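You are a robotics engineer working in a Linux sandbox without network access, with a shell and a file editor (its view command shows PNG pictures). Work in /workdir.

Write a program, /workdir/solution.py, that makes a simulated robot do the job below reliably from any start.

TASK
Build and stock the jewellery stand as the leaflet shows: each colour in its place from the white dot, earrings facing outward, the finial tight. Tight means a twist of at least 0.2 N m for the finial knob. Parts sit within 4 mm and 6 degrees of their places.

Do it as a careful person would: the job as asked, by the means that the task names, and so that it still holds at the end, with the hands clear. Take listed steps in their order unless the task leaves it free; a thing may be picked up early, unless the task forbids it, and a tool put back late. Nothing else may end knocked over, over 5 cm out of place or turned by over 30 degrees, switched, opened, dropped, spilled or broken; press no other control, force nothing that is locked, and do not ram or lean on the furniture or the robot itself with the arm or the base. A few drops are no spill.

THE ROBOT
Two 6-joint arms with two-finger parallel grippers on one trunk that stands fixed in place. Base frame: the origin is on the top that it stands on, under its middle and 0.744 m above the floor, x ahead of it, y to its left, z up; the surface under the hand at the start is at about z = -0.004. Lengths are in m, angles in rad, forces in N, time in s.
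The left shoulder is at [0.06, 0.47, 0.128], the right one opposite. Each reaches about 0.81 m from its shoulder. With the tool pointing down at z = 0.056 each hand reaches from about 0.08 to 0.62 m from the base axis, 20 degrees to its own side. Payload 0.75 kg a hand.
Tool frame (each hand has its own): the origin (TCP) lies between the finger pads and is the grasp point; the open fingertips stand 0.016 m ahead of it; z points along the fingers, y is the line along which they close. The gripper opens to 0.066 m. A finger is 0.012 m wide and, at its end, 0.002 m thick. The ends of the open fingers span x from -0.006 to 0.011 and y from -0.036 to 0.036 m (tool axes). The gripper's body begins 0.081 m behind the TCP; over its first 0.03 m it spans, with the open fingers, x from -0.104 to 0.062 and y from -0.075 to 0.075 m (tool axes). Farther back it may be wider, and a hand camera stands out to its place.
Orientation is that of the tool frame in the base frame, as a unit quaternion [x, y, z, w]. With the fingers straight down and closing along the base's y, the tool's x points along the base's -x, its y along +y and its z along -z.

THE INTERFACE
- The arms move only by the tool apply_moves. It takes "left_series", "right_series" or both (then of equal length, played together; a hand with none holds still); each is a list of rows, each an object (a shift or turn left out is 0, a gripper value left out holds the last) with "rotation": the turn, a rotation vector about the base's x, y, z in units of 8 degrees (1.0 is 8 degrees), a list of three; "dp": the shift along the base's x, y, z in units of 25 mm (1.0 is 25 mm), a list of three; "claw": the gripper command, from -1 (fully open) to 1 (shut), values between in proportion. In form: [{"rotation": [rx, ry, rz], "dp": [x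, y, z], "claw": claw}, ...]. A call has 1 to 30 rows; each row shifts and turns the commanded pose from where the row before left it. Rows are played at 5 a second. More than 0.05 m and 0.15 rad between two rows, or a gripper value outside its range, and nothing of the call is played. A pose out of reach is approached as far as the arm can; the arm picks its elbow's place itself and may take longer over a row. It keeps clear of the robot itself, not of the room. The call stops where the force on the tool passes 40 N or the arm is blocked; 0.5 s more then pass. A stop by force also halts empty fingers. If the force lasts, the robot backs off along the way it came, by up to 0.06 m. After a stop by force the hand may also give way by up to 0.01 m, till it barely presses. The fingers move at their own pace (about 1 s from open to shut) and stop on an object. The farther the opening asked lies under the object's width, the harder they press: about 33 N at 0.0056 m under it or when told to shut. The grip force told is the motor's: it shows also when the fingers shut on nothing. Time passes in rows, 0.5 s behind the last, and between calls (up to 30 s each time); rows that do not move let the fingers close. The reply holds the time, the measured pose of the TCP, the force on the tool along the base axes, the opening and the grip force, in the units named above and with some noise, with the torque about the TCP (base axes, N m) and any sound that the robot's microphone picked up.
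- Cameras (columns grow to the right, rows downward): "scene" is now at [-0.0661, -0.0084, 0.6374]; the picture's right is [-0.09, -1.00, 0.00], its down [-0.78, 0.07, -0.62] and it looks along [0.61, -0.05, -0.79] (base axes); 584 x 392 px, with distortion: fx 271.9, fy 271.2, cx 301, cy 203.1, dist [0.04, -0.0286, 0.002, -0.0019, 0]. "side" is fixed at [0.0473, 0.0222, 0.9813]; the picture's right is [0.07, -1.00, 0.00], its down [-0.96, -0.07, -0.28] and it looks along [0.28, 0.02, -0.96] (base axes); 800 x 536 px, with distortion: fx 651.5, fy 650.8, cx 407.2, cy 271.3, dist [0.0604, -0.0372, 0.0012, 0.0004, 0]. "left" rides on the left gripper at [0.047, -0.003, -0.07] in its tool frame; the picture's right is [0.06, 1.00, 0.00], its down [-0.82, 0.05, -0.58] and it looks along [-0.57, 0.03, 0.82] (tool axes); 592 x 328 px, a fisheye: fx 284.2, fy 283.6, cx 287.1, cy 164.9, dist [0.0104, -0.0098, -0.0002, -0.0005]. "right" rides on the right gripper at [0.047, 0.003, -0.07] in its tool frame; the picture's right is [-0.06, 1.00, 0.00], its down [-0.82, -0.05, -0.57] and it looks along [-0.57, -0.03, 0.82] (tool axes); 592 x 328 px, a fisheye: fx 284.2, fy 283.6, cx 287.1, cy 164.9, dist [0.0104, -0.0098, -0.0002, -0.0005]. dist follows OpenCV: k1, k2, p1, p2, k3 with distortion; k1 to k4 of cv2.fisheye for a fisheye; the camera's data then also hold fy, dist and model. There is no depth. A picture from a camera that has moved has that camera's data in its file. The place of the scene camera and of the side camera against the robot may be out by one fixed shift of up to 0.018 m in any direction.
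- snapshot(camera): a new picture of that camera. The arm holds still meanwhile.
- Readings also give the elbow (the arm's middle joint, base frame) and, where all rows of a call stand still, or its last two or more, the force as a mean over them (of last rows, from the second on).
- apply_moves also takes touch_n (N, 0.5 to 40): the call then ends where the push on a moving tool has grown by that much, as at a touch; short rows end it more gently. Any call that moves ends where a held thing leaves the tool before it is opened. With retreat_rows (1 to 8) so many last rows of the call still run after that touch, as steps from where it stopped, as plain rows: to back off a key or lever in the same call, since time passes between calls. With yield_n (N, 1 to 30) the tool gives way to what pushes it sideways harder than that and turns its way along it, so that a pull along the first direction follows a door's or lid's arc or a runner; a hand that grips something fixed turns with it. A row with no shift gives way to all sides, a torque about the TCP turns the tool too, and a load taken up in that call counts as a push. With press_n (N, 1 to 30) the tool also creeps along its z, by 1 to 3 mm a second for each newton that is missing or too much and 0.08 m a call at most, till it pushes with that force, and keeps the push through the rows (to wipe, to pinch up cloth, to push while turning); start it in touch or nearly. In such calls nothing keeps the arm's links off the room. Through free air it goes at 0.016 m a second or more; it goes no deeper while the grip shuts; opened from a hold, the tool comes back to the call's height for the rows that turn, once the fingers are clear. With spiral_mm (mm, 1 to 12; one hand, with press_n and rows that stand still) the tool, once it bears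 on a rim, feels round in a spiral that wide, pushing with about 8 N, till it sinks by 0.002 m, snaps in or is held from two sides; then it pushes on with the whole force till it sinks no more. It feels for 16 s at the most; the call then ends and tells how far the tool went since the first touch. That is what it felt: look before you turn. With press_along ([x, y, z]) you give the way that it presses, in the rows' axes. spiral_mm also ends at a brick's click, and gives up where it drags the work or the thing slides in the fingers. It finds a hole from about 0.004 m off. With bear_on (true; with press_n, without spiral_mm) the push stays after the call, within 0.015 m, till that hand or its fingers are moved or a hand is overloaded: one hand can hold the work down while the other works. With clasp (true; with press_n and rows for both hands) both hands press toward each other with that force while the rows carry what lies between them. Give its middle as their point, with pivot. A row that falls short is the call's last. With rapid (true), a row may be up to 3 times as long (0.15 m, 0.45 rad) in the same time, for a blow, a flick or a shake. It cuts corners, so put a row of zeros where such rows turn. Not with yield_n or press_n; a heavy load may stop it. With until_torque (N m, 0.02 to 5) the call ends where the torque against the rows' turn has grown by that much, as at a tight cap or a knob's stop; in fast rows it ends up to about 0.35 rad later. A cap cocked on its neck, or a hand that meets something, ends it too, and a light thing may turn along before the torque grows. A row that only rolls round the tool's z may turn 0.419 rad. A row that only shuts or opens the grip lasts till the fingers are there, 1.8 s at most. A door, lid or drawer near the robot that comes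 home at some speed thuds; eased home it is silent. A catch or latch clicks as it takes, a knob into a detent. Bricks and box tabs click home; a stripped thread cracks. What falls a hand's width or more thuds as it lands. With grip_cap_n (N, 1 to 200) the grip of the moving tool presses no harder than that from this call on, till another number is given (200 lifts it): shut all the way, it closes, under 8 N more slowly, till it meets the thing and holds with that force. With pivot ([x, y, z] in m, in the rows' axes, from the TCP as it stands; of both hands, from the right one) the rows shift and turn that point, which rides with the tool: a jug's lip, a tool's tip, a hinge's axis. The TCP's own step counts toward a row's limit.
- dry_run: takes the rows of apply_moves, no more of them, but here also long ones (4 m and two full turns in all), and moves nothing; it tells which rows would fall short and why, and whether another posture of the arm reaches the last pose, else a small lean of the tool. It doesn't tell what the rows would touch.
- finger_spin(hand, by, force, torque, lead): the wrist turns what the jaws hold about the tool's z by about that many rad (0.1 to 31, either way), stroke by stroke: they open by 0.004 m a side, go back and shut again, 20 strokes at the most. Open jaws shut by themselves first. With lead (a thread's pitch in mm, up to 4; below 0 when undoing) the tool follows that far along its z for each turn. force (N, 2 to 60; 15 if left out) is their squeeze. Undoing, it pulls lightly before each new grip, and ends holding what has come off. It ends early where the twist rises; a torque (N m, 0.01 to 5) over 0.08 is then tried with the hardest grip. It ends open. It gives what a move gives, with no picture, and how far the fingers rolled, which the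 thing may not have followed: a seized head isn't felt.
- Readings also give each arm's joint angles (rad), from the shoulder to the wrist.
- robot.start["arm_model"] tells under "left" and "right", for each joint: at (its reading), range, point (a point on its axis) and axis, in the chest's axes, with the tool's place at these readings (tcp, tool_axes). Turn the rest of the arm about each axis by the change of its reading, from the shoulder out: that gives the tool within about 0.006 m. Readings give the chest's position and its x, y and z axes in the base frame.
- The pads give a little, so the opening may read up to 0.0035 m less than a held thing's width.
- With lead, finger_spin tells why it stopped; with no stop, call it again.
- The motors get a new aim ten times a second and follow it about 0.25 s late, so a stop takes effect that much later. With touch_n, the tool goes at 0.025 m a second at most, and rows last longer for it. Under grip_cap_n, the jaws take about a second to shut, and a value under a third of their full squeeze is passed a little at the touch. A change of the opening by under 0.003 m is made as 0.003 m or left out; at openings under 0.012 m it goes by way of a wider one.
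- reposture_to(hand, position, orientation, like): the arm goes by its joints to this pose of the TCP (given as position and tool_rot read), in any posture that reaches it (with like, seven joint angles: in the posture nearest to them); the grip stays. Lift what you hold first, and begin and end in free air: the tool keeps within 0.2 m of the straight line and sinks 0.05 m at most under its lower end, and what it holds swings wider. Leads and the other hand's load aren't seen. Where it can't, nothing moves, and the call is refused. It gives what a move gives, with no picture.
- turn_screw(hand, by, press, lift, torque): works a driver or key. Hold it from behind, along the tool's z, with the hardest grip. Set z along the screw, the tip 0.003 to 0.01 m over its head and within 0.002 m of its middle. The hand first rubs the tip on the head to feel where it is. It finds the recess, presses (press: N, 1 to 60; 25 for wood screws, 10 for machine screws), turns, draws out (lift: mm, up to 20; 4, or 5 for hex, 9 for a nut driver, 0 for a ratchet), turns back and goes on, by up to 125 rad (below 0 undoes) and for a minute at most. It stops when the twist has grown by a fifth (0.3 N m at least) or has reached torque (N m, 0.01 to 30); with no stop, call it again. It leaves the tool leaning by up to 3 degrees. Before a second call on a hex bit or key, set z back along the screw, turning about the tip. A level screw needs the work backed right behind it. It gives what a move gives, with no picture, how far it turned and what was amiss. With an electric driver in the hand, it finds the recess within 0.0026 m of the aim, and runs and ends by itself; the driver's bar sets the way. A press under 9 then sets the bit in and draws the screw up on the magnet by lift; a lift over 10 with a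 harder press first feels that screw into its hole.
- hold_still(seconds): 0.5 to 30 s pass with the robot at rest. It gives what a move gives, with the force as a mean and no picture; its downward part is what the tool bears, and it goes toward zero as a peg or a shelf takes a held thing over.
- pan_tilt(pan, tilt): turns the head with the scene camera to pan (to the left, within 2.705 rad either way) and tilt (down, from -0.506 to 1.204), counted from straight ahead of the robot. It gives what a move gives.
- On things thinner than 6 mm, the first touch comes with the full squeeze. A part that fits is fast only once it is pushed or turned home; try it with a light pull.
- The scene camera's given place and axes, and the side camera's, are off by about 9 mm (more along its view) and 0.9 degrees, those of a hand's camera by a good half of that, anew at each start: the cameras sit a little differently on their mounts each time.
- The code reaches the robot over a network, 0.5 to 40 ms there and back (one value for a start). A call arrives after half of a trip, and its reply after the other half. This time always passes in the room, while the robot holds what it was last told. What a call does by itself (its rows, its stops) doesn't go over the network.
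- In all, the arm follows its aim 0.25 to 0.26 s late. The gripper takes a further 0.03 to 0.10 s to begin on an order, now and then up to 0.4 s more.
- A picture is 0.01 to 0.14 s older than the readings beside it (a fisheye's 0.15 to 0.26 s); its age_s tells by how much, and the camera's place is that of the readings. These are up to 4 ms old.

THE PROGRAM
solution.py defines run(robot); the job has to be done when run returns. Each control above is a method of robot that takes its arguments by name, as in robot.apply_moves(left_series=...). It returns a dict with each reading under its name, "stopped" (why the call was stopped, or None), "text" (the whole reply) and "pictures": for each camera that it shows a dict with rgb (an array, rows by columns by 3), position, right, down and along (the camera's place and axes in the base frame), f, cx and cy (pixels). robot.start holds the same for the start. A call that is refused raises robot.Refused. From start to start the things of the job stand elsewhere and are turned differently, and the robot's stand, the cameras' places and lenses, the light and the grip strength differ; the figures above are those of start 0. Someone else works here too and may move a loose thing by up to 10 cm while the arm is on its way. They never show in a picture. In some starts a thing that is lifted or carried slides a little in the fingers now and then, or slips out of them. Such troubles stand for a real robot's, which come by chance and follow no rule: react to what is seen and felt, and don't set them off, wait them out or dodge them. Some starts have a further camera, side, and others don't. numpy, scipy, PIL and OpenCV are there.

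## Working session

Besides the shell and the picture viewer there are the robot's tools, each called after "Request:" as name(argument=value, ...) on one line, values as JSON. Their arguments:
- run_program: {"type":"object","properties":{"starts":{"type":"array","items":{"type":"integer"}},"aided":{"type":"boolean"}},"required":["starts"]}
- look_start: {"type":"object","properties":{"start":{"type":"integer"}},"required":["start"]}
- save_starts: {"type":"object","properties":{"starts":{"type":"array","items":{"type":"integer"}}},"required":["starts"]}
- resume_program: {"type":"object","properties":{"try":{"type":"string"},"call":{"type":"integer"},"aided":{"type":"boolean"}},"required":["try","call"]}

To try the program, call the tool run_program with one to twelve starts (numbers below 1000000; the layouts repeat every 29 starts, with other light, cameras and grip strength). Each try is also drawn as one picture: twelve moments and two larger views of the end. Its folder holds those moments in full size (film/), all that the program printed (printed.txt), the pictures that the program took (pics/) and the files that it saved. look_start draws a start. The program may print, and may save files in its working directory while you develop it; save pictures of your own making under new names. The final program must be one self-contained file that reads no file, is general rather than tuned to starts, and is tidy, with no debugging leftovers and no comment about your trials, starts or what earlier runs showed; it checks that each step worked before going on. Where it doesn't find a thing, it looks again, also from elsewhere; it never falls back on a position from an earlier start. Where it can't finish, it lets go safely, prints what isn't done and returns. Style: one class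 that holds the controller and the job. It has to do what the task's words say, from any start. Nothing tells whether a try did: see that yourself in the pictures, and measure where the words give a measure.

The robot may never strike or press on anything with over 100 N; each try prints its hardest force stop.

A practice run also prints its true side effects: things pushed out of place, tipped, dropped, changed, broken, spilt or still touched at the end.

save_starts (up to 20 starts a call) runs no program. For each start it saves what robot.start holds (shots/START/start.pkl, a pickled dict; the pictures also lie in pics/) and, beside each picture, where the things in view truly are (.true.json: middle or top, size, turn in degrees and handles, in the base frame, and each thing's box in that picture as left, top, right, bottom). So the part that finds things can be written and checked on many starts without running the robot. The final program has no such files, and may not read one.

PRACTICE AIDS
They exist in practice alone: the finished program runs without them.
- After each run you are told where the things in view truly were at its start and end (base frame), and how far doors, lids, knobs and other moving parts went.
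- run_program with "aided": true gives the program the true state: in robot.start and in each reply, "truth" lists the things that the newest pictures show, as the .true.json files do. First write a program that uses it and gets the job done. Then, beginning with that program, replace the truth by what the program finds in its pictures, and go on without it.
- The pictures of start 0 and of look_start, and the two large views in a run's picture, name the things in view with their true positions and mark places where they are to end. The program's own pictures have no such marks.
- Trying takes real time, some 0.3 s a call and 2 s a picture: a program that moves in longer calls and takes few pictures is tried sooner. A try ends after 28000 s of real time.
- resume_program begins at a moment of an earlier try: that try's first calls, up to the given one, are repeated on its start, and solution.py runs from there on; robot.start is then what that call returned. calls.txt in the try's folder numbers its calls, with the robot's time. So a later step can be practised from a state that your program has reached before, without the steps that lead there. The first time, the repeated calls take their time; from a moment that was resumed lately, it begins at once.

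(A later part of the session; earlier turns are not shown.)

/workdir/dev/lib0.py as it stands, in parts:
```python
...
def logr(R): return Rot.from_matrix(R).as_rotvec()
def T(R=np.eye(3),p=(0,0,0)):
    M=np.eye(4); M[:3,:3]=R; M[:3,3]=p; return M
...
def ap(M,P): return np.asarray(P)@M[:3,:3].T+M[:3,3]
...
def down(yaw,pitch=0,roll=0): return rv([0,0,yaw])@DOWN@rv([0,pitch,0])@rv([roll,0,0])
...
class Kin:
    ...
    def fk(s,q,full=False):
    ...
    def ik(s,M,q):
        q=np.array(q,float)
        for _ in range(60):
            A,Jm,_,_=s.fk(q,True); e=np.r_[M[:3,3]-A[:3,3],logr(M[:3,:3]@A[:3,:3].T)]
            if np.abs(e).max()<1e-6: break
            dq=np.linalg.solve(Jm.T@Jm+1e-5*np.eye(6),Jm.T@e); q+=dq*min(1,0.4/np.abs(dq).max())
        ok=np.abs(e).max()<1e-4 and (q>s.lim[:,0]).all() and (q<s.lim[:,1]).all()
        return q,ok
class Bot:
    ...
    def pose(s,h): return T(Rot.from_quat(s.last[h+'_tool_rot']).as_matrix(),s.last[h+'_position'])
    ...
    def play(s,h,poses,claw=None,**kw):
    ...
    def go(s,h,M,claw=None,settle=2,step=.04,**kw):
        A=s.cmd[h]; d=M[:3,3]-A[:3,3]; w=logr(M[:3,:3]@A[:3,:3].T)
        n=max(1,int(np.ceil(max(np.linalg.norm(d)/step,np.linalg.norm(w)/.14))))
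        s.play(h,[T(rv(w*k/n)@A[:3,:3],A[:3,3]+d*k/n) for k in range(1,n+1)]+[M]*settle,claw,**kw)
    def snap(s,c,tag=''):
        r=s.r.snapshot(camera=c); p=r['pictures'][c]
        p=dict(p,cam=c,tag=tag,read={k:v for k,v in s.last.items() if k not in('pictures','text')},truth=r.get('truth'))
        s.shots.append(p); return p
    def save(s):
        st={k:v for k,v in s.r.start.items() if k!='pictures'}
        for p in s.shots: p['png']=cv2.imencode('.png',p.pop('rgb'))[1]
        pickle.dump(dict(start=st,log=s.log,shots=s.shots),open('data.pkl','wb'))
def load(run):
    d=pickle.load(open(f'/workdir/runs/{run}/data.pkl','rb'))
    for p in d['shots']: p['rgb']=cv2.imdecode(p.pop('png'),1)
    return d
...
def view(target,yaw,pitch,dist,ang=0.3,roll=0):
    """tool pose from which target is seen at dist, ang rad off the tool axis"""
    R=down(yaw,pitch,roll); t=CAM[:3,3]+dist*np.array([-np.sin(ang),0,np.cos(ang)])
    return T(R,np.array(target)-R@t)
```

```bash
cd /workdir/dev; cat ../runs/005_start*/printed.txt | cut -c1-300; python3 -c "
from lib0 import *
np.set_printoptions(precision=3,suppress=True,linewidth=200)
for run in ['005_start0','005_start12']:
  d=load(run)
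  K={h:Kin(d['start'],h) for h in('left','right')}
  tp=0
  for i,(h,M,r) in enumerate(d['log']):
    q=np.array(r[h+'_joint angles'])[J]
    qc,ok=K[h].ik(M,q)
    e=(np.array(r[h+'_position'])-M[:3,3])*1000
    if i<25 and run=='005_start0' or np.abs(e).max()>8 or r['time']-tp>4: print(i,h[0],round(r['time']-tp,1),M[:3,3],e.round(1),q,((q-qc)*1000).round(0),'fk',((K[h].fk(q)[:3,3]-r[h+'_position'])*1000).round(1))
    tp=r['time']
"

```

```text
0 l 0.8 [0.284 0.213 0.33 ] [-3.1  1.6 -0.9] [ 0.859 -0.012  1.243  0.     1.918  0.857] [  5. -15.  22.  -1.  -9.   5.] fk [-0.1  0.1 -0.3]
1 r 0.8 [ 0.352 -0.045  0.33 ] [ -0.7  -1.2 -79.9] [0.969 0.785 0.257 0.003 2.096 0.969] [  -1.   99.   -0.    2. -118.   -0.] fk [-0.3 -0.3 -0.4]
2 l 2.6 [0.3  0.5  0.33] [-3.8 -0.1  0.2] [-0.134 -0.337  1.573  0.01   1.918 -0.129] [-9. -6.  6. 10. 11. -4.] fk [-0.2 -0.1 -0.6]
3 r 3.6 [ 0.3  -0.5   0.33] [  1.9  -0.5 -84.2] [-0.141 -0.374  1.89   0.021  1.635 -0.14 ] [ -17.  -43.  323.   21. -272.  -15.] fk [-0.3  0.3 -0.1]
4 l 3.3 [0.338 0.083 0.3  ] [-0.5 -1.2 -0.8] [ 0.944  0.684  0.26   0.016  2.204 -0.042] [ -4.  41. -76.  16.  40.  11.] fk [ 0.5 -0.1 -0.2]
5 l 3.7 [0.388 0.093 0.118] [-1.2  2.4  3. ] [ 0.848  0.553  1.124  0.01   1.511 -1.752] [ -7.   5. -18.  10.  32.  -6.] fk [0.8 0.5 0.1]
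6 l 2.0 [0.377 0.15  0.175] [  2.5  -0.  -12.7] [ 0.681  0.354  1.326  0.243  1.504 -1.836] [ -6.  49. -30.   6.  31.   1.] fk [ 0.5 -0.8  0. ]
7 l 2.0 [0.357 0.093 0.118] [ 1.7  1.6 -2.4] [ 0.859  0.667  0.969  0.099  1.77  -1.566] [ -8.  18. -18.   9.  20. -10.] fk [-0.  -0.1 -0.2]
8 l 2.2 [0.342 0.087 0.245] [  1.5  -1.9 -17.2] [ 1.04   0.536  0.822 -0.262  1.89  -1.367] [ -7.  52. -25.  14.  30. -12.] fk [-0.1 -0.3 -0.9]
9 l 1.8 [0.344 0.124 0.213] [ -1.   -1.5 -10.4] [ 0.934  0.253  1.328 -0.103  1.487 -1.309] [ -3.  40. -26.  17.  37. -12.] fk [ 0.1 -0.3 -0.5]
10 l 1.7 [0.321 0.096 0.266] [-1.8  0.3 -1.4] [ 1.045  0.464  0.803 -0.202  1.976 -1.173] [-6.  8. -7. 20. 16. -4.] fk [ 0.2  0.4 -0.5]
11 l 2.4 [0.399 0.09  0.115] [-2.7  0.7  0.2] [ 0.815  0.878  0.588  0.086  1.981 -1.21 ] [ -1.  12. -18.  14.  25.   4.] fk [-0.1 -0.5 -0.3]
12 l 2.2 [0.348 0.149 0.148] [-0.8  1.1 -9.9] [ 0.911  0.213  1.607 -0.168  1.243 -1.014] [-12.  32. -15.  27.  26. -24.] fk [ 0.4  0.2 -0.4]
13 l 2.0 [0.343 0.06  0.145] [1.2 1.5 0.3] [ 1.061  0.572  1.033 -0.246  1.623 -0.831] [-11.   8. -16.  18.  17. -19.] fk [ 0.3 -0.  -0.3]
14 l 1.9 [0.35  0.094 0.118] [ -1.5   3.3 -12.8] [ 0.874  0.379  1.466  0.096  1.216 -0.93 ] [ -8.  33.  -9.  14.  26. -12.] fk [ 0.3 -0.2 -0.5]
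15 l 2.2 [0.317 0.194 0.2  ] [ 2.  -0.1 -6.9] [ 0.759  0.002  1.693  0.112  1.347 -0.944] [-12.  29. -12.  15.  17. -15.] fk [ 0.2 -0.1 -0.3]
16 l 2.2 [0.33  0.104 0.168] [ 0.1  2.9 -0.4] [ 1.052  0.387  1.265 -0.278  1.581 -0.56 ] [-13.  -4.   2.  21.   4. -17.] fk [ 0.3 -0.3  0.4]
17 l 2.4 [0.385 0.115 0.121] [-2.2  1.5  1. ] [ 0.695  0.408  1.396  0.342  1.311 -0.915] [-3. -4.  5. 10.  9. -2.] fk [-0.1 -0.  -0.1]
18 l 1.7 [0.333 0.137 0.162] [  1.7   2.3 -11.9] [ 0.84   0.182  1.607  0.086  1.236 -0.593] [-17.  28.   1.  24.   7. -24.] fk [-0.1 -0.3 -0.4]
19 l 2.0 [0.325 0.119 0.173] [-0.1  2.4 -0.2] [ 0.976  0.358  1.272 -0.122  1.627 -0.349] [-11.  -7.   8.  16.  -2.  -8.] fk [0.2 0.1 0.2]
20 l 2.2 [0.299 0.131 0.152] [-2.6  1.7 -9.6] [ 0.89   0.093  1.765  0.157  1.105 -0.405] [ -4.  17.  10.  11.   3. -10.] fk [ 0.4  0.4 -0.6]
21 l 1.9 [0.267 0.158 0.154] [-1.3  1.1 -5.4] [ 1.11  -0.157  2.093 -0.321  0.822  0.195] [ -5.  13.  -1.  24.   9. -26.] fk [-0.4  0.1 -0.6]
22 l 1.8 [0.239 0.173 0.196] [-1.1  2.2 -7.3] [ 1.18  -0.162  1.92  -0.286  1.213  0.229] [ -4.   6.  17.   8.  -9. -13.] fk [ 0.2 -0.2 -0.2]
23 l 2.0 [0.337 0.18  0.222] [-1.3  0.3 -0.4] [ 0.698  0.01   1.606  0.232  1.347 -0.311] [-3. -3.  4. 10.  0. -8.] fk [ 0.2 -0.2  0.6]
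24 l 1.8 [0.293 0.214 0.197] [-0.4 -1.5 -3.6] [ 0.606 -0.157  1.927  0.431  1.23  -0.419] [-1. 17. -3. 10. 10.  0.] fk [-0.4  0.2 -0.4]
40 l 2.2 [0.178 0.045 0.154] [ -0.    1.1 -11.6] [ 1.541  0.3    1.559 -0.571  1.358  2.204] [ 4. 32. -3. -7. 17. -2.] fk [-0.2  0.3 -0.2]
46 r 3.3 [0.338 0.083 0.3  ] [ -7.1 -93.6 -80.9] [1.031 0.841 0.262 0.019 2.028 0.201] [-74.  39.   0.  19. -50.  96.] fk [ 0.3 -0.4  0.1]
47 r 3.8 [0.31  0.032 0.126] [ -8.4 -94.8 -91.8] [1.018 0.375 1.756 0.066 0.738 1.744] [ -78. -161.  590.   26. -401.   49.] fk [-0.5 -0.1 -0.1]
48 r 2.1 [0.215 0.074 0.183] [ -7.3 -93.8 -97.4] [ 1.363  0.321  1.663 -0.323  0.948  2.159] [ -16. -253.  740.  -73. -436.  284.] fk [0.1 0.2 0.4]
49 r 1.6 [0.232 0.064 0.191] [-10.1 -93.  -97. ] [ 1.306  0.304  1.648 -0.248  0.979  1.969] [ -21. -269.  762.  -54. -452.  245.] fk [-0.3  0.3 -0.1]
50 r 2.2 [0.326 0.037 0.139] [-10.8 -93.  -76.5] [0.84  0.426 1.62  0.548 0.986 1.108] [ -97. -215.  633.   89. -335. -144.] fk [-0.8  0.  -0.4]
51 r 2.0 [0.29  0.012 0.219] [ -6.  -94.  -89.3] [0.84  0.265 1.632 0.517 1.194 1.127] [-115. -240.  675.   45. -321. -137.] fk [ 0.1 -0.1 -0.2]
52 r 2.0 [0.271 0.075 0.189] [ -8.5 -95.4 -78.8] [1.094 0.384 1.456 0.148 1.122 1.353] [ -62. -489. 1128.   14. -633.    9.] fk [-0.1  0.2 -0.6]
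53 r 2.1 [0.196 0.039 0.154] [ -3.5 -93.5 -89.7] [ 1.415  0.222  1.925 -0.51   0.763  1.899] [ -20. -172.  586. -134. -368.  349.] fk [ 0.7 -0.2 -0. ]
54 r 1.8 [0.231 0.04  0.218] [ -6.9 -93.8 -90.2] [ 1.211  0.202  1.663 -0.045  1.066  1.33 ] [ -52. -308.  775.   -2. -454.  122.] fk [ 0.4 -0.5  0.1]
55 r 1.8 [0.197 0.072 0.193] [ -6.4 -96.1 -80.9] [ 1.421  0.278  1.642 -0.372  1.044  1.585] [ -14. -334.  814.  -56. -465.  311.] fk [0.5 0.4 0.3]
56 r 2.0 [ 0.22  -0.008  0.193] [ -6.6 -90.9 -87.3] [ 1.208  0.002  2.046 -0.089  0.716  1.159] [ -62. -189.  553.    0. -358.  125.] fk [-0.1 -0.5 -0.6]
57 r 1.8 [0.249 0.02  0.173] [ -9.2 -95.3 -79. ] [1.127 0.134 1.904 0.051 0.761 0.911] [ -71. -229.  613.   38. -400.   58.] fk [0.2 0.2 0.1]
58 r 1.6 [0.248 0.032 0.188] [ -6.3 -95.6 -78.3] [ 1.152  0.157  1.808 -0.002  0.86   0.888] [ -70. -261.  657.   25. -411.   91.] fk [-0.2  0.3  0.2]
59 r 2.2 [0.257 0.053 0.115] [ -8.1 -93.4 -78.2] [ 1.354  0.45   1.681 -0.588  0.976  1.382] [ -23. -237.  694. -100. -422.  382.] fk [ 0.2 -0.1  0.3]
60 r 2.4 [ 0.309 -0.001  0.188] [-10.6 -94.1 -93.6] [0.916 0.311 1.62  0.215 1.152 0.405] [-101. -250.  720.   39. -418.  -29.] fk [-0.  -0.3  0. ]
61 r 1.8 [0.278 0.023 0.162] [ -7.  -93.6 -89.6] [1.021 0.293 1.731 0.178 0.935 0.394] [ -94. -206.  637.   69. -397.  -11.] fk [-0.  -0.2 -0.2]
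62 r 2.2 [0.273 0.027 0.131] [ -6.5 -92.5 -73.8] [ 1.248  0.325  1.777 -0.445  0.887  0.925] [ -50. -231.  642.  -69. -425.  289.] fk [-0.5 -0.1 -0.4]
63 r 1.8 [0.2   0.026 0.134] [ -6.8 -93.9 -91. ] [ 1.482  0.318  1.89  -0.656  0.925  1.232] [  -7. -163.  596. -113. -366.  399.] fk [-0.   0.3  0.2]
64 r 2.4 [ 0.289 -0.037  0.193] [-10.5 -94.4 -90.9] [ 0.874  0.084  1.944  0.323  0.899 -0.131] [-131. -166.  543.  114. -302. -104.] fk [ 0.  -0.3 -0.3]
65 r 2.0 [0.257 0.014 0.177] [ -8.3 -94.6 -77.6] [ 1.164  0.209  1.752 -0.117  1.012  0.333] [ -69. -270.  679.   13. -423.  130.] fk [ 0.1 -0.3 -0.1]
66 r 2.2 [ 0.33  -0.09   0.208] [ -8.9 -94.2 -90. ] [ 0.644  0.15   1.799  0.393  1.229 -0.496] [-168. -150.  527.   55. -260. -127.] fk [0.  0.1 0.1]
67 r 2.2 [0.368 0.018 0.122] [ -8.  -96.7 -73.6] [ 0.773  0.538  1.443  0.393  1.147 -0.483] [-125. -263.  731.   72. -391. -129.] fk [ 0.4 -0.4 -0.4]
68 r 1.8 [ 0.374 -0.028  0.164] [ -8.5 -92.8 -90.1] [ 0.672  0.459  1.504  0.452  1.25  -0.688] [-137. -176.  612.   51. -306. -141.] fk [ 0.3 -0.3  0.3]
69 r 1.6 [ 0.361 -0.043  0.187] [ -7.9 -92.2 -89.4] [ 0.658  0.4    1.527  0.457  1.332 -0.771] [-142. -182.  615.   36. -298. -144.] fk [-0.2 -0.1 -0.5]
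70 r 2.0 [ 0.321 -0.089  0.199] [ -6.8 -92.4 -83.8] [ 0.705  0.042  1.944  0.333  1.002 -0.806] [-174. -137.  470.  110. -240. -131.] fk [ 0. -0.  0.]
71 r 2.4 [0.306 0.061 0.141] [ -6.7 -97.  -79.3] [ 1.082  0.438  1.532 -0.044  0.981 -0.328] [ -83. -311.  808.   37. -495.   91.] fk [0.  0.3 0.4]
72 r 1.9 [ 0.338 -0.022  0.132] [ -9.  -92.6 -88.3] [ 0.838  0.213  2.056  0.485  0.422 -1.033] [-145.  -67.  430.  346. -270. -315.] fk [ 0.3 -0.1 -0. ]
73 r 2.0 [0.299 0.061 0.121] [ -8.5 -96.7 -77.6] [ 1.093  0.412  1.655 -0.033  0.806 -0.49 ] [ -78. -233.  666.   40. -423.   81.] fk [-0.2 -0.   0.1]
74 r 2.0 [0.273 0.022 0.22 ] [ -9.4 -97.4 -97.6] [ 1.218  0.323  1.513 -0.284  1.319 -0.445] [ -58. -404. 1003.   39. -543.  269.] fk [-0.3  0.1 -0.1]
75 r 1.8 [0.302 0.02  0.153] [-11.4 -91.7 -72.2] [ 1.07   0.332  1.628 -0.068  1.038 -0.702] [ -75. -264.  677.   25. -412.  106.] fk [ 0.3 -0.1  0. ]
76 r 2.0 [0.305 0.005 0.136] [-10.7 -93.2 -88.1] [ 0.977  0.236  1.957  0.176  0.567 -1.011] [-110. -111.  484.  149. -309.  -83.] fk [ 0.1 -0.9 -0.6]
77 r 2.1 [ 0.38  -0.005  0.114] [-12.1 -91.1 -75.5] [ 0.717  0.469  1.621  0.506  0.962 -1.531] [-126. -140.  512.  120. -259. -157.] fk [ 0.  -0.2  0.2]
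78 r 1.8 [0.362 0.022 0.117] [ -8.3 -94.8 -92.7] [ 0.841  0.457  1.677  0.337  0.764 -1.414] [-123. -112.  517.  150. -301. -120.] fk [ 0.  -0.4 -0.3]
79 r 2.0 [0.325 0.014 0.152] [ -6.9 -92.6 -88.5] [ 1.03   0.335  1.702 -0.124  0.878 -1.084] [ -94. -178.  586.   32. -369.   95.] fk [-0.4 -0.1 -0.2]
80 r 2.0 [ 0.33  -0.014  0.252] [ -7.3 -89.2 -93.3] [ 1.087  0.199  1.592 -0.344  1.176 -1.119] [ -82. -270.  707.   14. -374.  212.] fk [ 0.4 -0.2  0.1]
81 r 2.4 [ 0.406 -0.027  0.154] [-11.3 -93.1 -78.2] [ 0.651  0.391  1.614  0.468  0.991 -1.888] [-137. -145.  507.  104. -236. -142.] fk [ 0.  -0.4 -0.5]
82 r 1.9 [0.385 0.005 0.118] [-10.1 -97.1 -76.5] [ 0.717  0.48   1.588  0.489  0.967 -1.936] [-133. -152.  532.  109. -253. -144.] fk [ 0.4 -0.4 -0.1]
83 r 3.1 [0.338 0.083 0.3  ] [ -6.4 -93.1 -83.6] [1.03  0.843 0.269 0.023 2.023 0.175] [-75.  45.   0.  23. -52.  71.] fk [-0.2 -0.1 -0.1]
84 r 4.1 [ 0.3  -0.5   0.33] [ -9.3 -95.8 -78.2] [-0.522 -0.314  1.819  0.03   1.639 -0.384] [-398.   17.  252.   30. -268. -259.] fk [ 0.1 -0.2 -0.1]
85 r 2.9 [ 0.3  -0.5   0.33] [ -9.4 -95.7 -78.1] [-0.524 -0.314  1.819  0.033  1.641 -0.384] [-400.   17.  252.   33. -266. -259.] fk [-0.1 -0.  -0.2]
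86 r 2.8 [ 0.3  -0.5   0.33] [ -9.6 -96.2 -78.1] [-0.522 -0.314  1.819  0.03   1.641 -0.384] [-398.   17.  252.   30. -266. -259.] fk [ 0.   0.4 -0.2]
87 r 3.0 [ 0.3  -0.5   0.33] [ -9.7 -96.2 -78.2] [-0.522 -0.314  1.819  0.026  1.641 -0.384] [-398.   17.  252.   26. -266. -259.] fk [-0.3 -0.3 -0.1]
1 r 0.8 [ 0.352 -0.042  0.33 ] [ -0.7  -1.  -87.4] [0.972 0.81  0.234 0.    2.105 0.97 ] [   0.  110.   -0.   -1. -120.   -2.] fk [-0.2 -0.4  0.2]
3 r 3.6 [ 0.3  -0.5   0.33] [  2.7  -1.4 -84.8] [-0.148 -0.374  1.892  0.024  1.628 -0.145] [ -24.  -43.  325.   24. -279.  -21.] fk [-0.3 -0.1 -0. ]
7 l 2.0 [0.286 0.144 0.176] [-0.6 -0.7 -8. ] [ 0.848  0.12   1.639  0.241  1.367 -1.609] [ -3.  35. -21.   9.  34.  -2.] fk [0.  0.  0.6]
9 l 1.8 [0.332 0.08  0.155] [ -3.1  -1.1 -14.8] [ 0.923  0.744  0.773  0.117  1.997 -1.276] [  1.  50. -27.  16.  35.  15.] fk [0.1 0.3 0. ]
10 l 1.8 [0.267 0.095 0.119] [ -0.3   2.8 -12.3] [ 0.977  0.442  1.389  0.187  1.557 -1.197] [-8. 37. -6. 12. 21. -4.] fk [-0.4 -0.2 -0.4]
12 l 1.7 [0.283 0.101 0.234] [ -2.6  -5.  -13.2] [ 1.018  0.49   0.922  0.054  2.016 -0.915] [  5.  45. -20.  20.  23.  10.] fk [-0.7 -0.4  0. ]
13 l 1.8 [0.24  0.084 0.246] [ -0.7  -4.7 -11.7] [ 1.213  0.435  0.967 -0.169  1.976 -0.707] [ -4.  42. -25.  24.  20.   3.] fk [-0.6 -0.4 -0.1]
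19 l 2.0 [0.251 0.081 0.119] [-1.8  2.2 -9. ] [ 1.122  0.222  1.686 -0.012  1.119 -0.192] [ -5.  21.  -0.  18.  15. -14.] fk [-0.5  0.2 -0.5]
22 l 2.4 [0.276 0.108 0.122] [-0.7  2.1 -8.2] [ 0.925  0.129  1.834  0.274  0.981 -0.274] [ -8.  19.   2.  15.  11. -13.] fk [-0.4  0.1 -0.3]
23 l 1.8 [0.215 0.112 0.163] [ -1.5   0.8 -12.1] [ 1.194  0.047  1.78  -0.061  1.192  0.257] [ -4.  20.  13.  13.  -8. -10.] fk [0.1 0.1 0.3]
35 l 2.4 [0.254 0.071 0.208] [ 1.3 -1.9 -8.8] [0.998 0.319 1.26  0.271 1.6   1.164] [ 3. 18.  1. -8. -8.  8.] fk [ 0.2 -0.2  0.2]
37 l 2.2 [0.172 0.048 0.167] [ -2.5   2.3 -14.4] [ 1.323  0.246  1.501 -0.016  1.356  1.653] [ 12.  22.  15. -18.  -2.  17.] fk [ 0.1 -0.1  0.3]
39 l 2.0 [0.155 0.079 0.223] [ -0.8  -1.4 -10.1] [ 1.36   0.12   1.471 -0.049  1.508  1.868] [ 11.  24.   2. -14.   3.  11.] fk [-0.5 -0.2  0.1]
46 r 3.6 [0.252 0.073 0.3  ] [  5.1 -45.8 -90.1] [1.189 0.852 0.274 0.017 2.021 0.279] [-42.  89.  -0.  17. -84.  49.] fk [-0.7  0.1  0.1]
47 r 3.7 [0.179 0.08  0.222] [  2.5 -49.9 -99.4] [ 1.353  0.361  1.466 -0.063  0.998  2.075] [ -17. -148.  567.  -26. -388.   88.] fk [-0.1  0.  -0.4]
48 r 1.8 [0.179 0.015 0.205] [  1.6 -50.8 -94.9] [1.274 0.166 1.801 0.084 0.838 1.85 ] [ -26.  -78.  431.   -1. -334.   34.] fk [-0.3  0.3 -0.2]
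49 r 2.2 [0.16  0.073 0.155] [  4.9 -51.  -83.3] [ 1.534  0.48   1.494 -0.522  1.07   2.204] [  -6. -119.  495.  -82. -336.  258.] fk [ 0.2 -0.1 -0.3]
50 r 2.0 [0.135 0.025 0.227] [  2.4 -46.2 -93.3] [ 1.478  0.178  1.7   -0.211  0.984  1.96 ] [  -4. -100.  457.  -53. -329.  151.] fk [-0.3  0.1 -0.1]
51 r 2.0 [0.095 0.063 0.187] [  4.3 -53.1 -85.2] [ 1.67   0.478  1.382 -0.464  1.335  2.08 ] [   9. -203.  642.  -29. -393.  277.] fk [ 0.2 -0.1  0.1]
52 r 2.0 [0.113 0.019 0.215] [  1.  -47.8 -92. ] [ 1.557  0.176  1.744 -0.295  0.988  1.885] [   6.  -95.  449.  -67. -321.  191.] fk [ 0.1 -0.6 -0.1]
53 r 2.2 [0.208 0.052 0.111] [ -0.3 -53.1 -83.2] [ 1.405  0.424  1.761 -0.572  0.688  1.868] [ -14.  -38.  375. -156. -304.  280.] fk [-0.1  0.2 -0. ]
54 r 2.0 [0.183 0.048 0.215] [   0.6  -50.8 -101.3] [ 1.367  0.305  1.573 -0.152  1.016  1.438] [ -17. -131.  542.  -28. -389.  113.] fk [-0.5 -0.4  0.2]
55 r 2.0 [0.245 0.015 0.127] [  2.1 -49.5 -77.8] [1.07  0.382 1.695 0.298 0.867 0.86 ] [ -51.  -61.  380.   58. -318.  -71.] fk [-0.  -0.3 -0.2]
56 r 2.0 [0.172 0.049 0.188] [  2.6 -53.  -81.6] [ 1.356  0.452  1.342 -0.07   1.337  1.23 ] [ -24. -253.  711.   -7. -472.   87.] fk [ 0.4 -0.4 -0.3]
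57 r 1.8 [0.121 0.021 0.216] [  5.5 -49.9 -92.5] [ 1.501  0.202  1.686 -0.209  1.051  1.332] [ -18. -118.  483.  -26. -349.  134.] fk [0.1 0.2 0.3]
58 r 1.8 [ 0.176 -0.015  0.184] [  4.5 -48.3 -89. ] [1.236 0.106 1.941 0.145 0.763 0.798] [ -48.  -46.  372.   46. -309.  -21.] fk [-0.3 -0.3  0.2]
59 r 2.2 [0.157 0.055 0.201] [  6.4 -52.2 -85.4] [ 1.419  0.482  1.269 -0.157  1.414  1.031] [ -28. -360.  932.   14. -583.  144.] fk [ 0.3 -0.2 -0.1]
60 r 2.2 [ 0.202 -0.011  0.192] [  3.5 -48.8 -92.9] [1.157 0.166 1.831 0.208 0.888 0.517] [ -56.  -57.  399.   59. -316.  -51.] fk [-0.1 -0.   0.4]
61 r 1.8 [ 0.186 -0.013  0.241] [  3.7 -51.5 -97.7] [1.239 0.131 1.705 0.054 1.117 0.607] [ -51. -130.  509.   26. -362.    8.] fk [-0.1 -0.2 -0.2]
62 r 2.2 [0.181 0.04  0.125] [  4.2 -53.7 -81.9] [ 1.466  0.511  1.52  -0.436  1.154  0.993] [ -23. -121.  492.  -29. -365.  205.] fk [ 0.3 -0.5  0.2]
63 r 2.0 [0.21  0.011 0.212] [  0.3 -48.8 -98.5] [ 1.255  0.316  1.532 -0.049  1.199  0.482] [ -37. -136.  543.   11. -392.   58.] fk [-0.1 -0.4  0. ]
64 r 1.8 [0.228 0.041 0.143] [ -0.9 -53.6 -85.2] [1.194 0.51  1.414 0.073 1.185 0.291] [ -41. -153.  557.   25. -402.   10.] fk [-0.7 -0.3 -0.3]
65 r 1.8 [0.25  0.021 0.19 ] [  1.5 -50.7 -85. ] [1.066 0.511 1.269 0.232 1.438 0.072] [ -54. -233.  699.    4. -445.  -74.] fk [-0.2 -0.  -0.5]
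66 r 2.2 [ 0.219 -0.057  0.155] [  1.4 -51.  -88.4] [ 0.986  0.098  2.094  0.531  0.709 -0.489] [ -93.   14.  313.  184. -236. -223.] fk [ 0.  -0.3  0. ]
67 r 1.8 [ 0.263 -0.052  0.219] [ -0.3 -52.9 -82.7] [ 0.946  0.192  1.655  0.262  1.25  -0.29 ] [ -81. -120.  457.   47. -306.  -81.] fk [-0.  -0.1 -0.2]
68 r 1.8 [ 0.22  -0.028  0.194] [  2.6 -53.8 -93.6] [ 1.077  0.11   1.922  0.279  0.829 -0.342] [ -81.  -47.  391.  110. -291. -114.] fk [-0.2 -0.4 -0.7]
69 r 1.9 [ 0.185 -0.025  0.174] [  2.7 -47.3 -79.9] [ 1.326  0.112  1.932 -0.19   0.813  0.126] [ -45.  -71.  381.    1. -333.   87.] fk [-0.3 -0.1 -0.4]
70 r 2.1 [0.253 0.027 0.115] [  0.1 -53.5 -85.1] [ 1.194  0.405  1.726 -0.122  0.726 -0.133] [ -54.  -38.  364.   23. -315.   42.] fk [-0.1 -0.1  0.5]
71 r 1.9 [ 0.18  -0.031  0.174] [  5.7 -49.6 -91.1] [ 1.346  0.119  1.96  -0.244  0.817 -0.002] [ -55.  -41.  374.   -0. -324.   88.] fk [-0.2 -0.3 -0.5]
72 r 2.2 [0.255 0.056 0.123] [ -2.  -48.6 -79. ] [ 1.215  0.525  1.45  -0.086  0.981 -0.347] [ -40. -107.  456.   26. -354.   57.] fk [ 0.2 -0.   0.2]
73 r 2.2 [ 0.306 -0.033  0.194] [ -1.1 -51.  -97.4] [ 0.833  0.473  1.401  0.41   1.421 -0.984] [ -74.  -77.  466.   18. -282. -117.] fk [ 0.1 -0.1  0.2]
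74 r 2.2 [0.249 0.033 0.165] [  1.4 -52.1 -83.2] [ 1.204  0.599  1.183 -0.084  1.471 -0.569] [ -46. -334.  900.   35. -555.   99.] fk [ 0.3 -0.1 -0.5]
75 r 2.0 [0.263 0.006 0.173] [  1.2 -49.1 -95.7] [ 1.148  0.326  1.665 -0.073  0.916 -0.686] [ -58.  -44.  391.   34. -310.   29.] fk [ 0.2 -0.2 -0.2]
76 r 2.0 [0.256 0.019 0.176] [  1.  -51.2 -85.3] [ 1.131  0.482  1.346  0.04   1.323 -0.853] [ -53. -163.  568.   26. -384.   13.] fk [ 0.1 -0.1 -0.5]
77 r 2.2 [ 0.242 -0.014  0.116] [ -1.5 -47.1 -90.4] [ 1.025  0.298  1.976  0.569  0.574 -1.429] [ -70.   56.  261.  227. -211. -237.] fk [-0.3 -0.  -0. ]
78 r 2.3 [0.282 0.004 0.248] [  0.1 -51.6 -86.9] [ 1.143  0.318  1.379 -0.141  1.302 -0.993] [ -57. -206.  617.   36. -385.   86.] fk [ 0.2  0.1 -0.3]
79 r 2.0 [ 0.237 -0.006  0.166] [  0.8 -50.3 -98. ] [ 1.243  0.312  1.719 -0.215  0.96  -0.909] [ -49.  -32.  382.   11. -303.   90.] fk [-0.6 -0.  -0.3]
80 r 2.0 [ 0.309 -0.026  0.132] [ -1.1 -51.7 -83.6] [ 0.871  0.36   1.752  0.435  0.857 -1.691] [ -79.   -3.  306.  112. -220. -144.] fk [-0.3  0.3  0. ]
81 r 2.0 [0.26  0.018 0.174] [  2.5 -53.5 -84.9] [ 1.133  0.358  1.562  0.002  1.035 -1.295] [ -61.  -94.  432.   37. -307.   13.] fk [ 0.1 -0.1  0.4]
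82 r 2.0 [ 0.311 -0.037  0.135] [  0.7 -49.  -87. ] [ 0.789  0.361  1.801  0.648  0.871 -2.068] [ -87.   42.  252.  129. -152. -199.] fk [-0.2 -0.2  0.1]
83 r 3.5 [0.252 0.073 0.3  ] [  3.7 -48.9 -84.2] [1.187 0.78  0.394 0.021 1.96  0.278] [-44.  76.   0.  21. -84.  48.] fk [-0.3  0.1 -0.2]
84 r 4.0 [ 0.3  -0.5   0.33] [  1.1 -47.8 -83.3] [-0.335 -0.347  1.866  0.03   1.623 -0.257] [-211.  -16.  299.   30. -284. -133.] fk [ 0.1 -0.  -0.5]
85 r 2.9 [ 0.3  -0.5   0.33] [  1.  -48.  -83.3] [-0.337 -0.346  1.864  0.03   1.627 -0.257] [-213.  -15.  297.   30. -280. -133.] fk [-0.2 -0.2 -0.1]
86 r 2.8 [ 0.3  -0.5   0.33] [  2.1 -48.2 -82.6] [-0.335 -0.344  1.859  0.028  1.627 -0.255] [-211.  -13.  292.   28. -280. -131.] fk [-0.2 -0.3  0.2]
87 r 2.8 [ 0.3  -0.5   0.33] [  2.2 -48.2 -83. ] [-0.335 -0.342  1.859  0.03   1.628 -0.257] [-211.  -11.  292.   30. -279. -133.] fk [-0.1  0.1  0.1]
```

View /workdir/runs/005_start12/film.png

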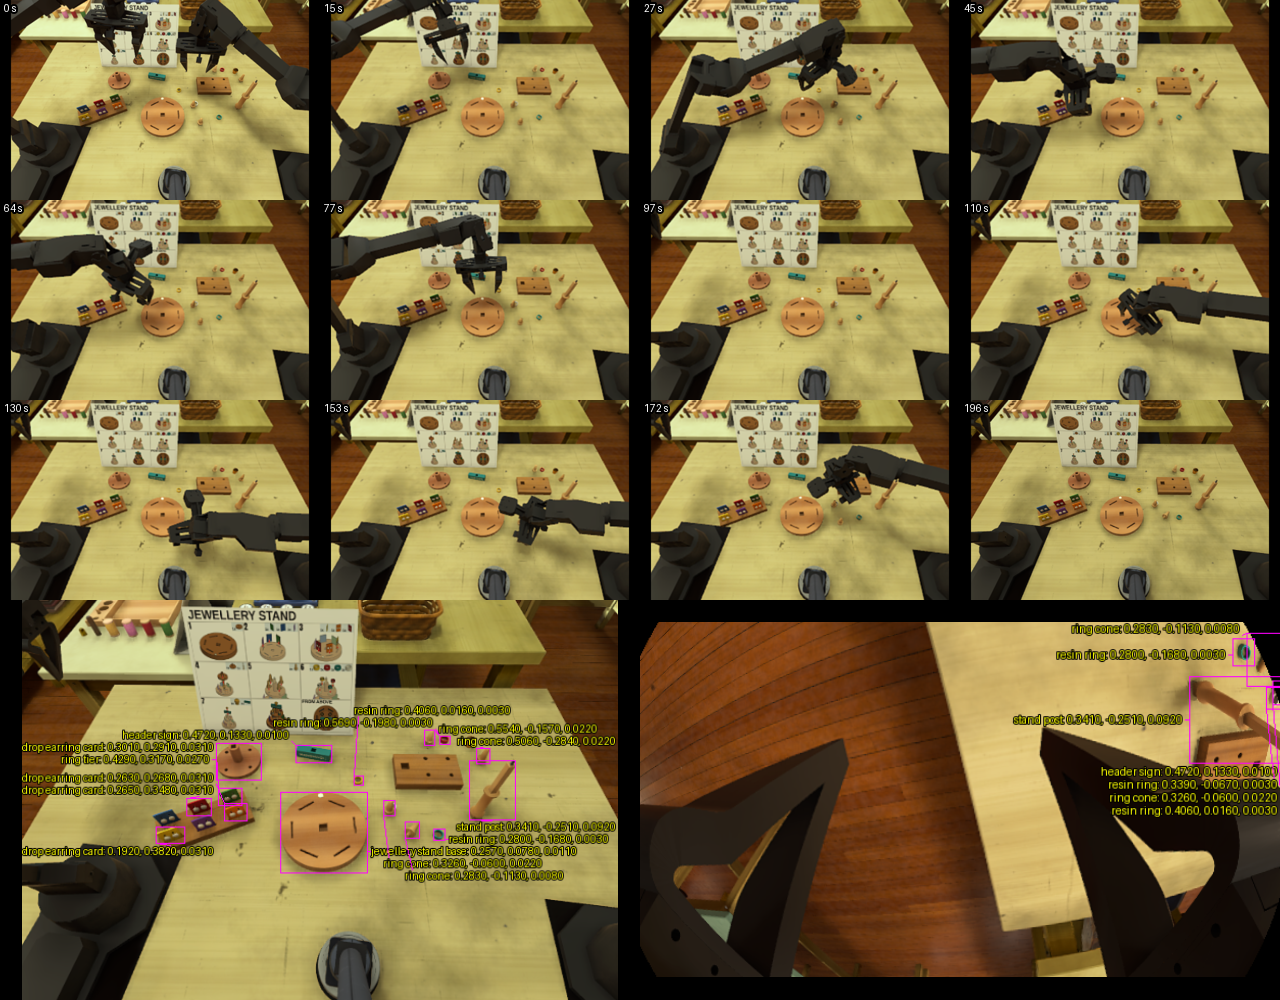

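```bash
cd /workdir/dev; cat >> lib0.py <<'E'
def mont(ims,path,cols=3,s=1,labels=None):
    ims=[cv2.resize(i,None,fx=s,fy=s,interpolation=cv2.INTER_CUBIC if s>1 else cv2.INTER_AREA) for i in ims]
    h=max(i.shape[0] for i in ims); w=max(i.shape[1] for i in ims); rows=(len(ims)+cols-1)//cols
    out=np.zeros((rows*h,cols*w,3),np.uint8)
    for k,im in enumerate(ims):
        if im.ndim==2: im=np.dstack([im]*3)
        im=im.copy(); cv2.putText(im,str(labels[k] if labels else k),(3,14),0,0.5,(0,255,0),1)
        out[(k//cols)*h:(k//cols)*h+im.shape[0],(k%cols)*w:(k%cols)*w+im.shape[1]]=im
    cv2.imwrite(path,out[...,::-1])
E
python3 -c "
from lib0 import *
d=load('005_start0'); S=d['shots']
mont([S[i]['rgb'] for i in (2,8,14,20,30,36,38,39,40)],'/tmp/v/a.png')
print([p['age_s'] for p in S[:10]])
"
```

```text
[0.097, 0.081, 0.225, 0.257, 0.228, 0.247, 0.246, 0.255, 0.252, 0.227]
```

View /tmp/v/a.png

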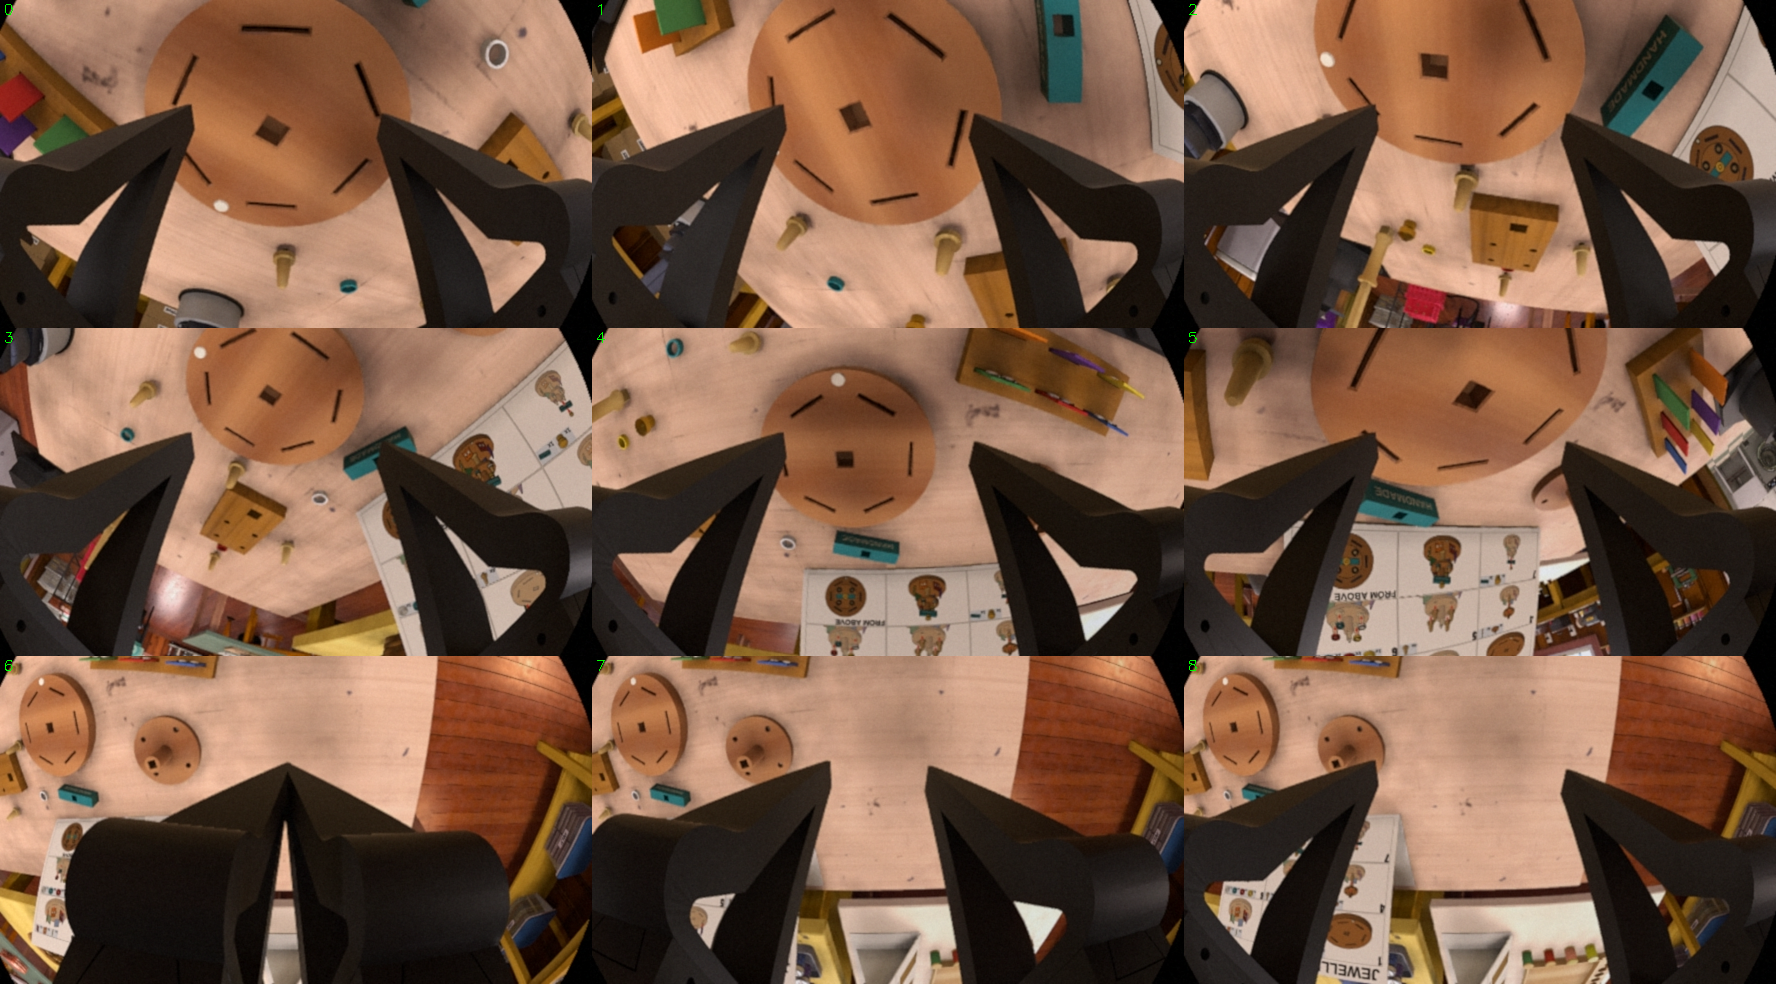

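```bash
cd /workdir; cat >> dev/lib0.py <<'E'
HAND=np.array([[.002,s*y,z,r] for s in(-1,1) for y,z,r in((.035,.008,.01),(.04,-.01,.014),(.045,-.03,.02),(.05,-.06,.028),(.05,-.1,.032))]+[[0,0,-.11,.04],[-.08,0,-.11,.035],[.047,0,-.075,.018],[0,0,-.16,.045],[0,0,-.2,.05]])
def spheres(k,q):
    A,_,P,_=k.fk(q,True)
    S=np.c_[ap(A,HAND[:,:3]),HAND[:,3]]
    arm=[np.r_[P[2]+(P[4]-P[2])*t,.05] for t in np.linspace(0,.85,7)]+[np.r_[P[1]+(P[2]-P[1])*t,.05] for t in np.linspace(.3,.85,4)]
    return np.vstack([S,arm])
def clear(k,q,obs):
    S=spheres(k,q)
    dh=np.maximum(np.linalg.norm(S[:,None,:2]-obs[None,:,:2],axis=2)-obs[None,:,2],0); dz=np.maximum(S[:,None,2]-obs[None,:,3],0)
    return (np.hypot(dh,dz)-S[:,3:4]).min()
def truth_obs(tr):
    o=[[t['centre'][0],t['centre'][1],max(t['size'][:2])/2+(.06 if 'card' in t['name'] else 0),t['foot_top_z'][1]] for t in tr]
    o+=[[0,0,9,0],[0,0,.07,.8]]+[[x,y,.03,z] for y in np.arange(-.1,.42,.04) for x,z in((.55,.1),(.6,.33))]
    return np.array(o)
def good(k,q): return q[2]>.4 and abs(q[4])<2.1 and q[4]>.25 and (q>k.lim[:,0]+.1).all() and (q<k.lim[:,1]-.1).all()
def solve(k,M,h):
    d=M[:3,3]-k.pt[1]; a=np.arctan2(d[1],d[0])*k.ax[0][2]
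    for w in(0,1.5,-1.5):
        q,ok=k.ik(M,[a,.2,1.3,0,1.5,w])
        if ok and good(k,q): return q
def jgo(b,h,q1,claw=None,settle=4):
    k=b.k[h]; q0,_=k.ik(b.cmd[h],b.q(h)); n=1
    while True:
        P=[k.fk(q0+(q1-q0)*i/n) for i in range(n+1)]
        if all(np.linalg.norm(A[:3,3]-B[:3,3])<.045 and np.linalg.norm(logr(A[:3,:3]@B[:3,:3].T))<.14 for A,B in zip(P,P[1:])): break
        n+=1+n//4
    b.play(h,P[1:]+[P[-1]]*settle,claw)
def safe_go(b,h,q1,obs,m=.02,**kw):
    k=b.k[h]; q0,_=k.ik(b.cmd[h],b.q(h))
    free=lambda a,c: all(clear(k,a+(c-a)*t,obs)>m for t in np.linspace(0,1,15)[1:])
    if free(q0,q1): jgo(b,h,q1,**kw); return True
    for up in(.2,.4,.6):
        a=q0-[0,up,0,0,0,0]; c=q1-[0,up,0,0,0,0]
        if free(q0,a) and free(a,c) and free(c,q1):
            jgo(b,h,a,settle=0); jgo(b,h,c,settle=0); jgo(b,h,q1,**kw); return True
    return False
PARK=np.array([-.1,-.5,1.7,0,1.8,0])
E
cat > solution.py <<'E'
import sys; sys.path.insert(0,'/workdir/dev')
from lib0 import *
def run(robot):
    b=Bot(robot); tr=robot.start['truth']
    g=lambda n:[np.array(t['centre']) for t in tr if t['name']==n]
    obs=np.vstack([truth_obs(tr),[[.4,-.15,.09,.03],[.29,-.205,.02,.04]]])
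    for h in b.k:
        q=b.q(h); jgo(b,h,q-[0,.3,0,0,0,0],settle=0); jgo(b,h,PARK)
    b.snap('scene','clear'); b.snap('side','clear')
    rng=np.random.default_rng(1)
    post=g('stand post')[0]; fin=np.array([.29,-.205,.01])
    jobs=[('left','tier',g('ring tier')[0],.13,4),('left','card',g('drop earring card')[1],.12,4),('left','sign',g('header sign')[0],.12,4),('left','base',g('jewellery stand base')[0],.14,5),
      ('left','cone',g('ring cone')[1],.11,3),('left','ring',g('resin ring')[1],.11,2),('left','post',post,.2,2),('left','postfoot',post*[1,1,.2],.13,2),
      ('right','posttop',post*[1,1,1.8],.12,3),('right','postmid',post,.13,2),('right','fin',fin,.12,4),('right','cone',g('ring cone')[3],.11,3)]
    prev='left'
    for h,tag,tg,dist,n in jobs:
        if h!=prev: safe_go(b,prev,PARK,obs); prev=h
        for i in range(n):
            for tries in range(300):
                pitch=[-1.15,-.7,0,-.3,0][i]+rng.normal()*tries*.002
                M=view(tg,rng.uniform(-np.pi,np.pi),pitch,dist*(1+tries*.003),ang=.45)
                q=solve(b.k[h],M,h)
                if q is not None and clear(b.k[h],q,obs)>.022 and safe_go(b,h,q,obs):
                    b.snap(h,tag); print(tag,tries,round(pitch,2),((b.pose(h)-M)[:3,3]*1000).round()); break
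    safe_go(b,'right',PARK,obs)
    for y,z in((.2,.2),(.1,.2),(.1,.12),(.25,.1),(.1,.05)):
        for tries in range(200):
            M=view([.55+z*.35,y,z],rng.normal()*tries*.004,-.75+rng.normal()*tries*.002,.19,ang=.45)
            q=solve(b.k['left'],M,'left')
            if q is not None and safe_go(b,'left',q,obs): b.snap('left','leaf'); break
    safe_go(b,'left',PARK,obs)
    safe_go(b,'right',solve(b.k['right'],T(down(0),[.28,-.08,.25]),'right'),obs)
    safe_go(b,'left',solve(b.k['left'],view([.28,-.08,.28],-1.4,-1.1,.22,ang=.45),'left'),obs)
    for yaw,c in((0,-1),(1.57,-1),(1.57,1)):
        b.go('right',T(down(yaw+.17),[.28,-.08,.25]),claw=c,settle=8); b.snap('left','hand')
    b.save()
E
```

```text
(no output)
```

Request:
run_program(starts=[0], aided=true)

```text
start 0: the program ran to its end; ended at 299 s after 150 calls; force stops 0; side effects: none; picture: runs/006_start0/film.png
truly, at the start (base frame, m): jewellery stand base middle [0.338, 0.083, 0.009], turned -90.0 degrees; stand post middle [0.233, -0.242, 0.094], turned -75.0 degrees; ring tier middle [0.404, 0.314, 0.026], turned -77.0 degrees; header sign middle [0.481, 0.101, 0.009], turned -103.0 degrees; ring cone middle [0.363, -0.048, 0.021], turned 22.0 degrees; resin ring middle [0.485, -0.017, 0.001], turned -90.0 degrees; ring cone middle [0.206, -0.01, 0.021], turned -127.0 degrees; resin ring middle [0.191, -0.118, 0.001], turned 15.0 degrees; ring cone middle [0.526, -0.158, 0.021], turned 12.0 degrees; resin ring middle [0.443, -0.282, 0.001], turned -88.0 degrees; ring cone middle [0.445, -0.323, 0.021], turned -83.0 degrees; resin ring middle [0.303, -0.28, 0.001], turned 171.0 degrees; drop earring card middle [0.255, 0.302, 0.03], turned -101.0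 degrees; drop earring card middle [0.195, 0.242, 0.03], turned -101.0 degrees; drop earring card middle [0.223, 0.38, 0.03], turned -101.0 degrees; drop earring card middle [0.241, 0.233, 0.03], turned -101.0 degrees
truly, at the end (base frame, m): jewellery stand base middle [0.338, 0.083, 0.009], turned -90.0 degrees; stand post middle [0.233, -0.242, 0.094], turned -75.0 degrees; ring tier middle [0.404, 0.314, 0.026], turned -77.0 degrees; header sign middle [0.481, 0.101, 0.009], turned -103.0 degrees; ring cone middle [0.363, -0.048, 0.021], turned 22.0 degrees; resin ring middle [0.485, -0.017, 0.001], turned -90.0 degrees; ring cone middle [0.206, -0.01, 0.021], turned -127.0 degrees; resin ring middle [0.191, -0.118, 0.001], turned 15.0 degrees; ring cone middle [0.526, -0.158, 0.021], turned 12.0 degrees; resin ring middle [0.443, -0.282, 0.001], turned -88.0 degrees; ring cone middle [0.445, -0.323, 0.021], turned -83.0 degrees; resin ring middle [0.303, -0.28, 0.001], turned 171.0 degrees; drop earring card middle [0.255, 0.302, 0.03], turned -101.0 degrees; drop earring card middle [0.195, 0.242, 0.03], turned -101.0 degrees; drop earring card middle [0.223, 0.38, 0.03], turned -101.0 degrees; drop earring card middle [0.241, 0.233, 0.03], turned -101.0 degrees
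tier 137 -0.3 [-2.  5.  3.]
tier 113 -0.21 [-1.  4. -9.]
tier 60 0.21 [-3.  2.  2.]
tier 87 0.01 [-2.  3.  2.]
card 186 -0.4 [-1.  1. -1.]
card 147 -0.06 [-2.  5.  2.]
card 96 0.49 [-2.  4.  1.]
card 106 -0.03 [-1.  2.  5.]
sign 150 -0.54 [-5.  4. -1.]
sign 136 -0.59 [0. 1. 0.]
sign 74 -0.18 [-1.  3. -1.]
sign 74 -0.21 [ -4.   4. -18.]
base 110 -0.67 [-1.  2.  4.]
base 76 -0.59 [-3.  3.  2.]
base 0 0.0 [-2.  3.  1.]
base 10 -0.28 [-3.  3. -3.]
base 1 0.0 [-3.  2.  3.]
cone 115 -0.65 [-2.  1. -1.]
cone 48 -0.61 [ -1.   3. -14.]
cone 71 -0.16 [-2.  2. -1.]
ring 216 -0.5 [-2.  3.  2.]
ring 78 -0.44 [-2.  5. -4.]
post 4 -1.15 [-2.  3. -7.]
post 0 -0.7 [ 0.  1. -6.]
postfoot 173 -0.82 [ -1.   7. -26.]
postfoot 56 -0.79 [-1.  6. -7.]
posttop 8 -1.15 [ 1. -2. 11.]
posttop 33 -0.67 [ 3. -1.  5.]
posttop 48 -0.06 [-1. -1. 11.]
postmid 0 -1.15 [-0. -1. 13.]
postmid 2 -0.7 [-2. -2. 13.]
fin 126 -0.64 [ 2. -3. 15.]
fin 117 -0.64 [-2. -5. 11.]
fin 137 0.4 [ 1. -1. 12.]
fin 107 -0.34 [-4.  1. 12.]
cone 60 -0.95 [-1. -0.  7.]
cone 38 -0.76 [-2.  1. 15.]
cone 75 -0.12 [-4. -1.  8.]
```

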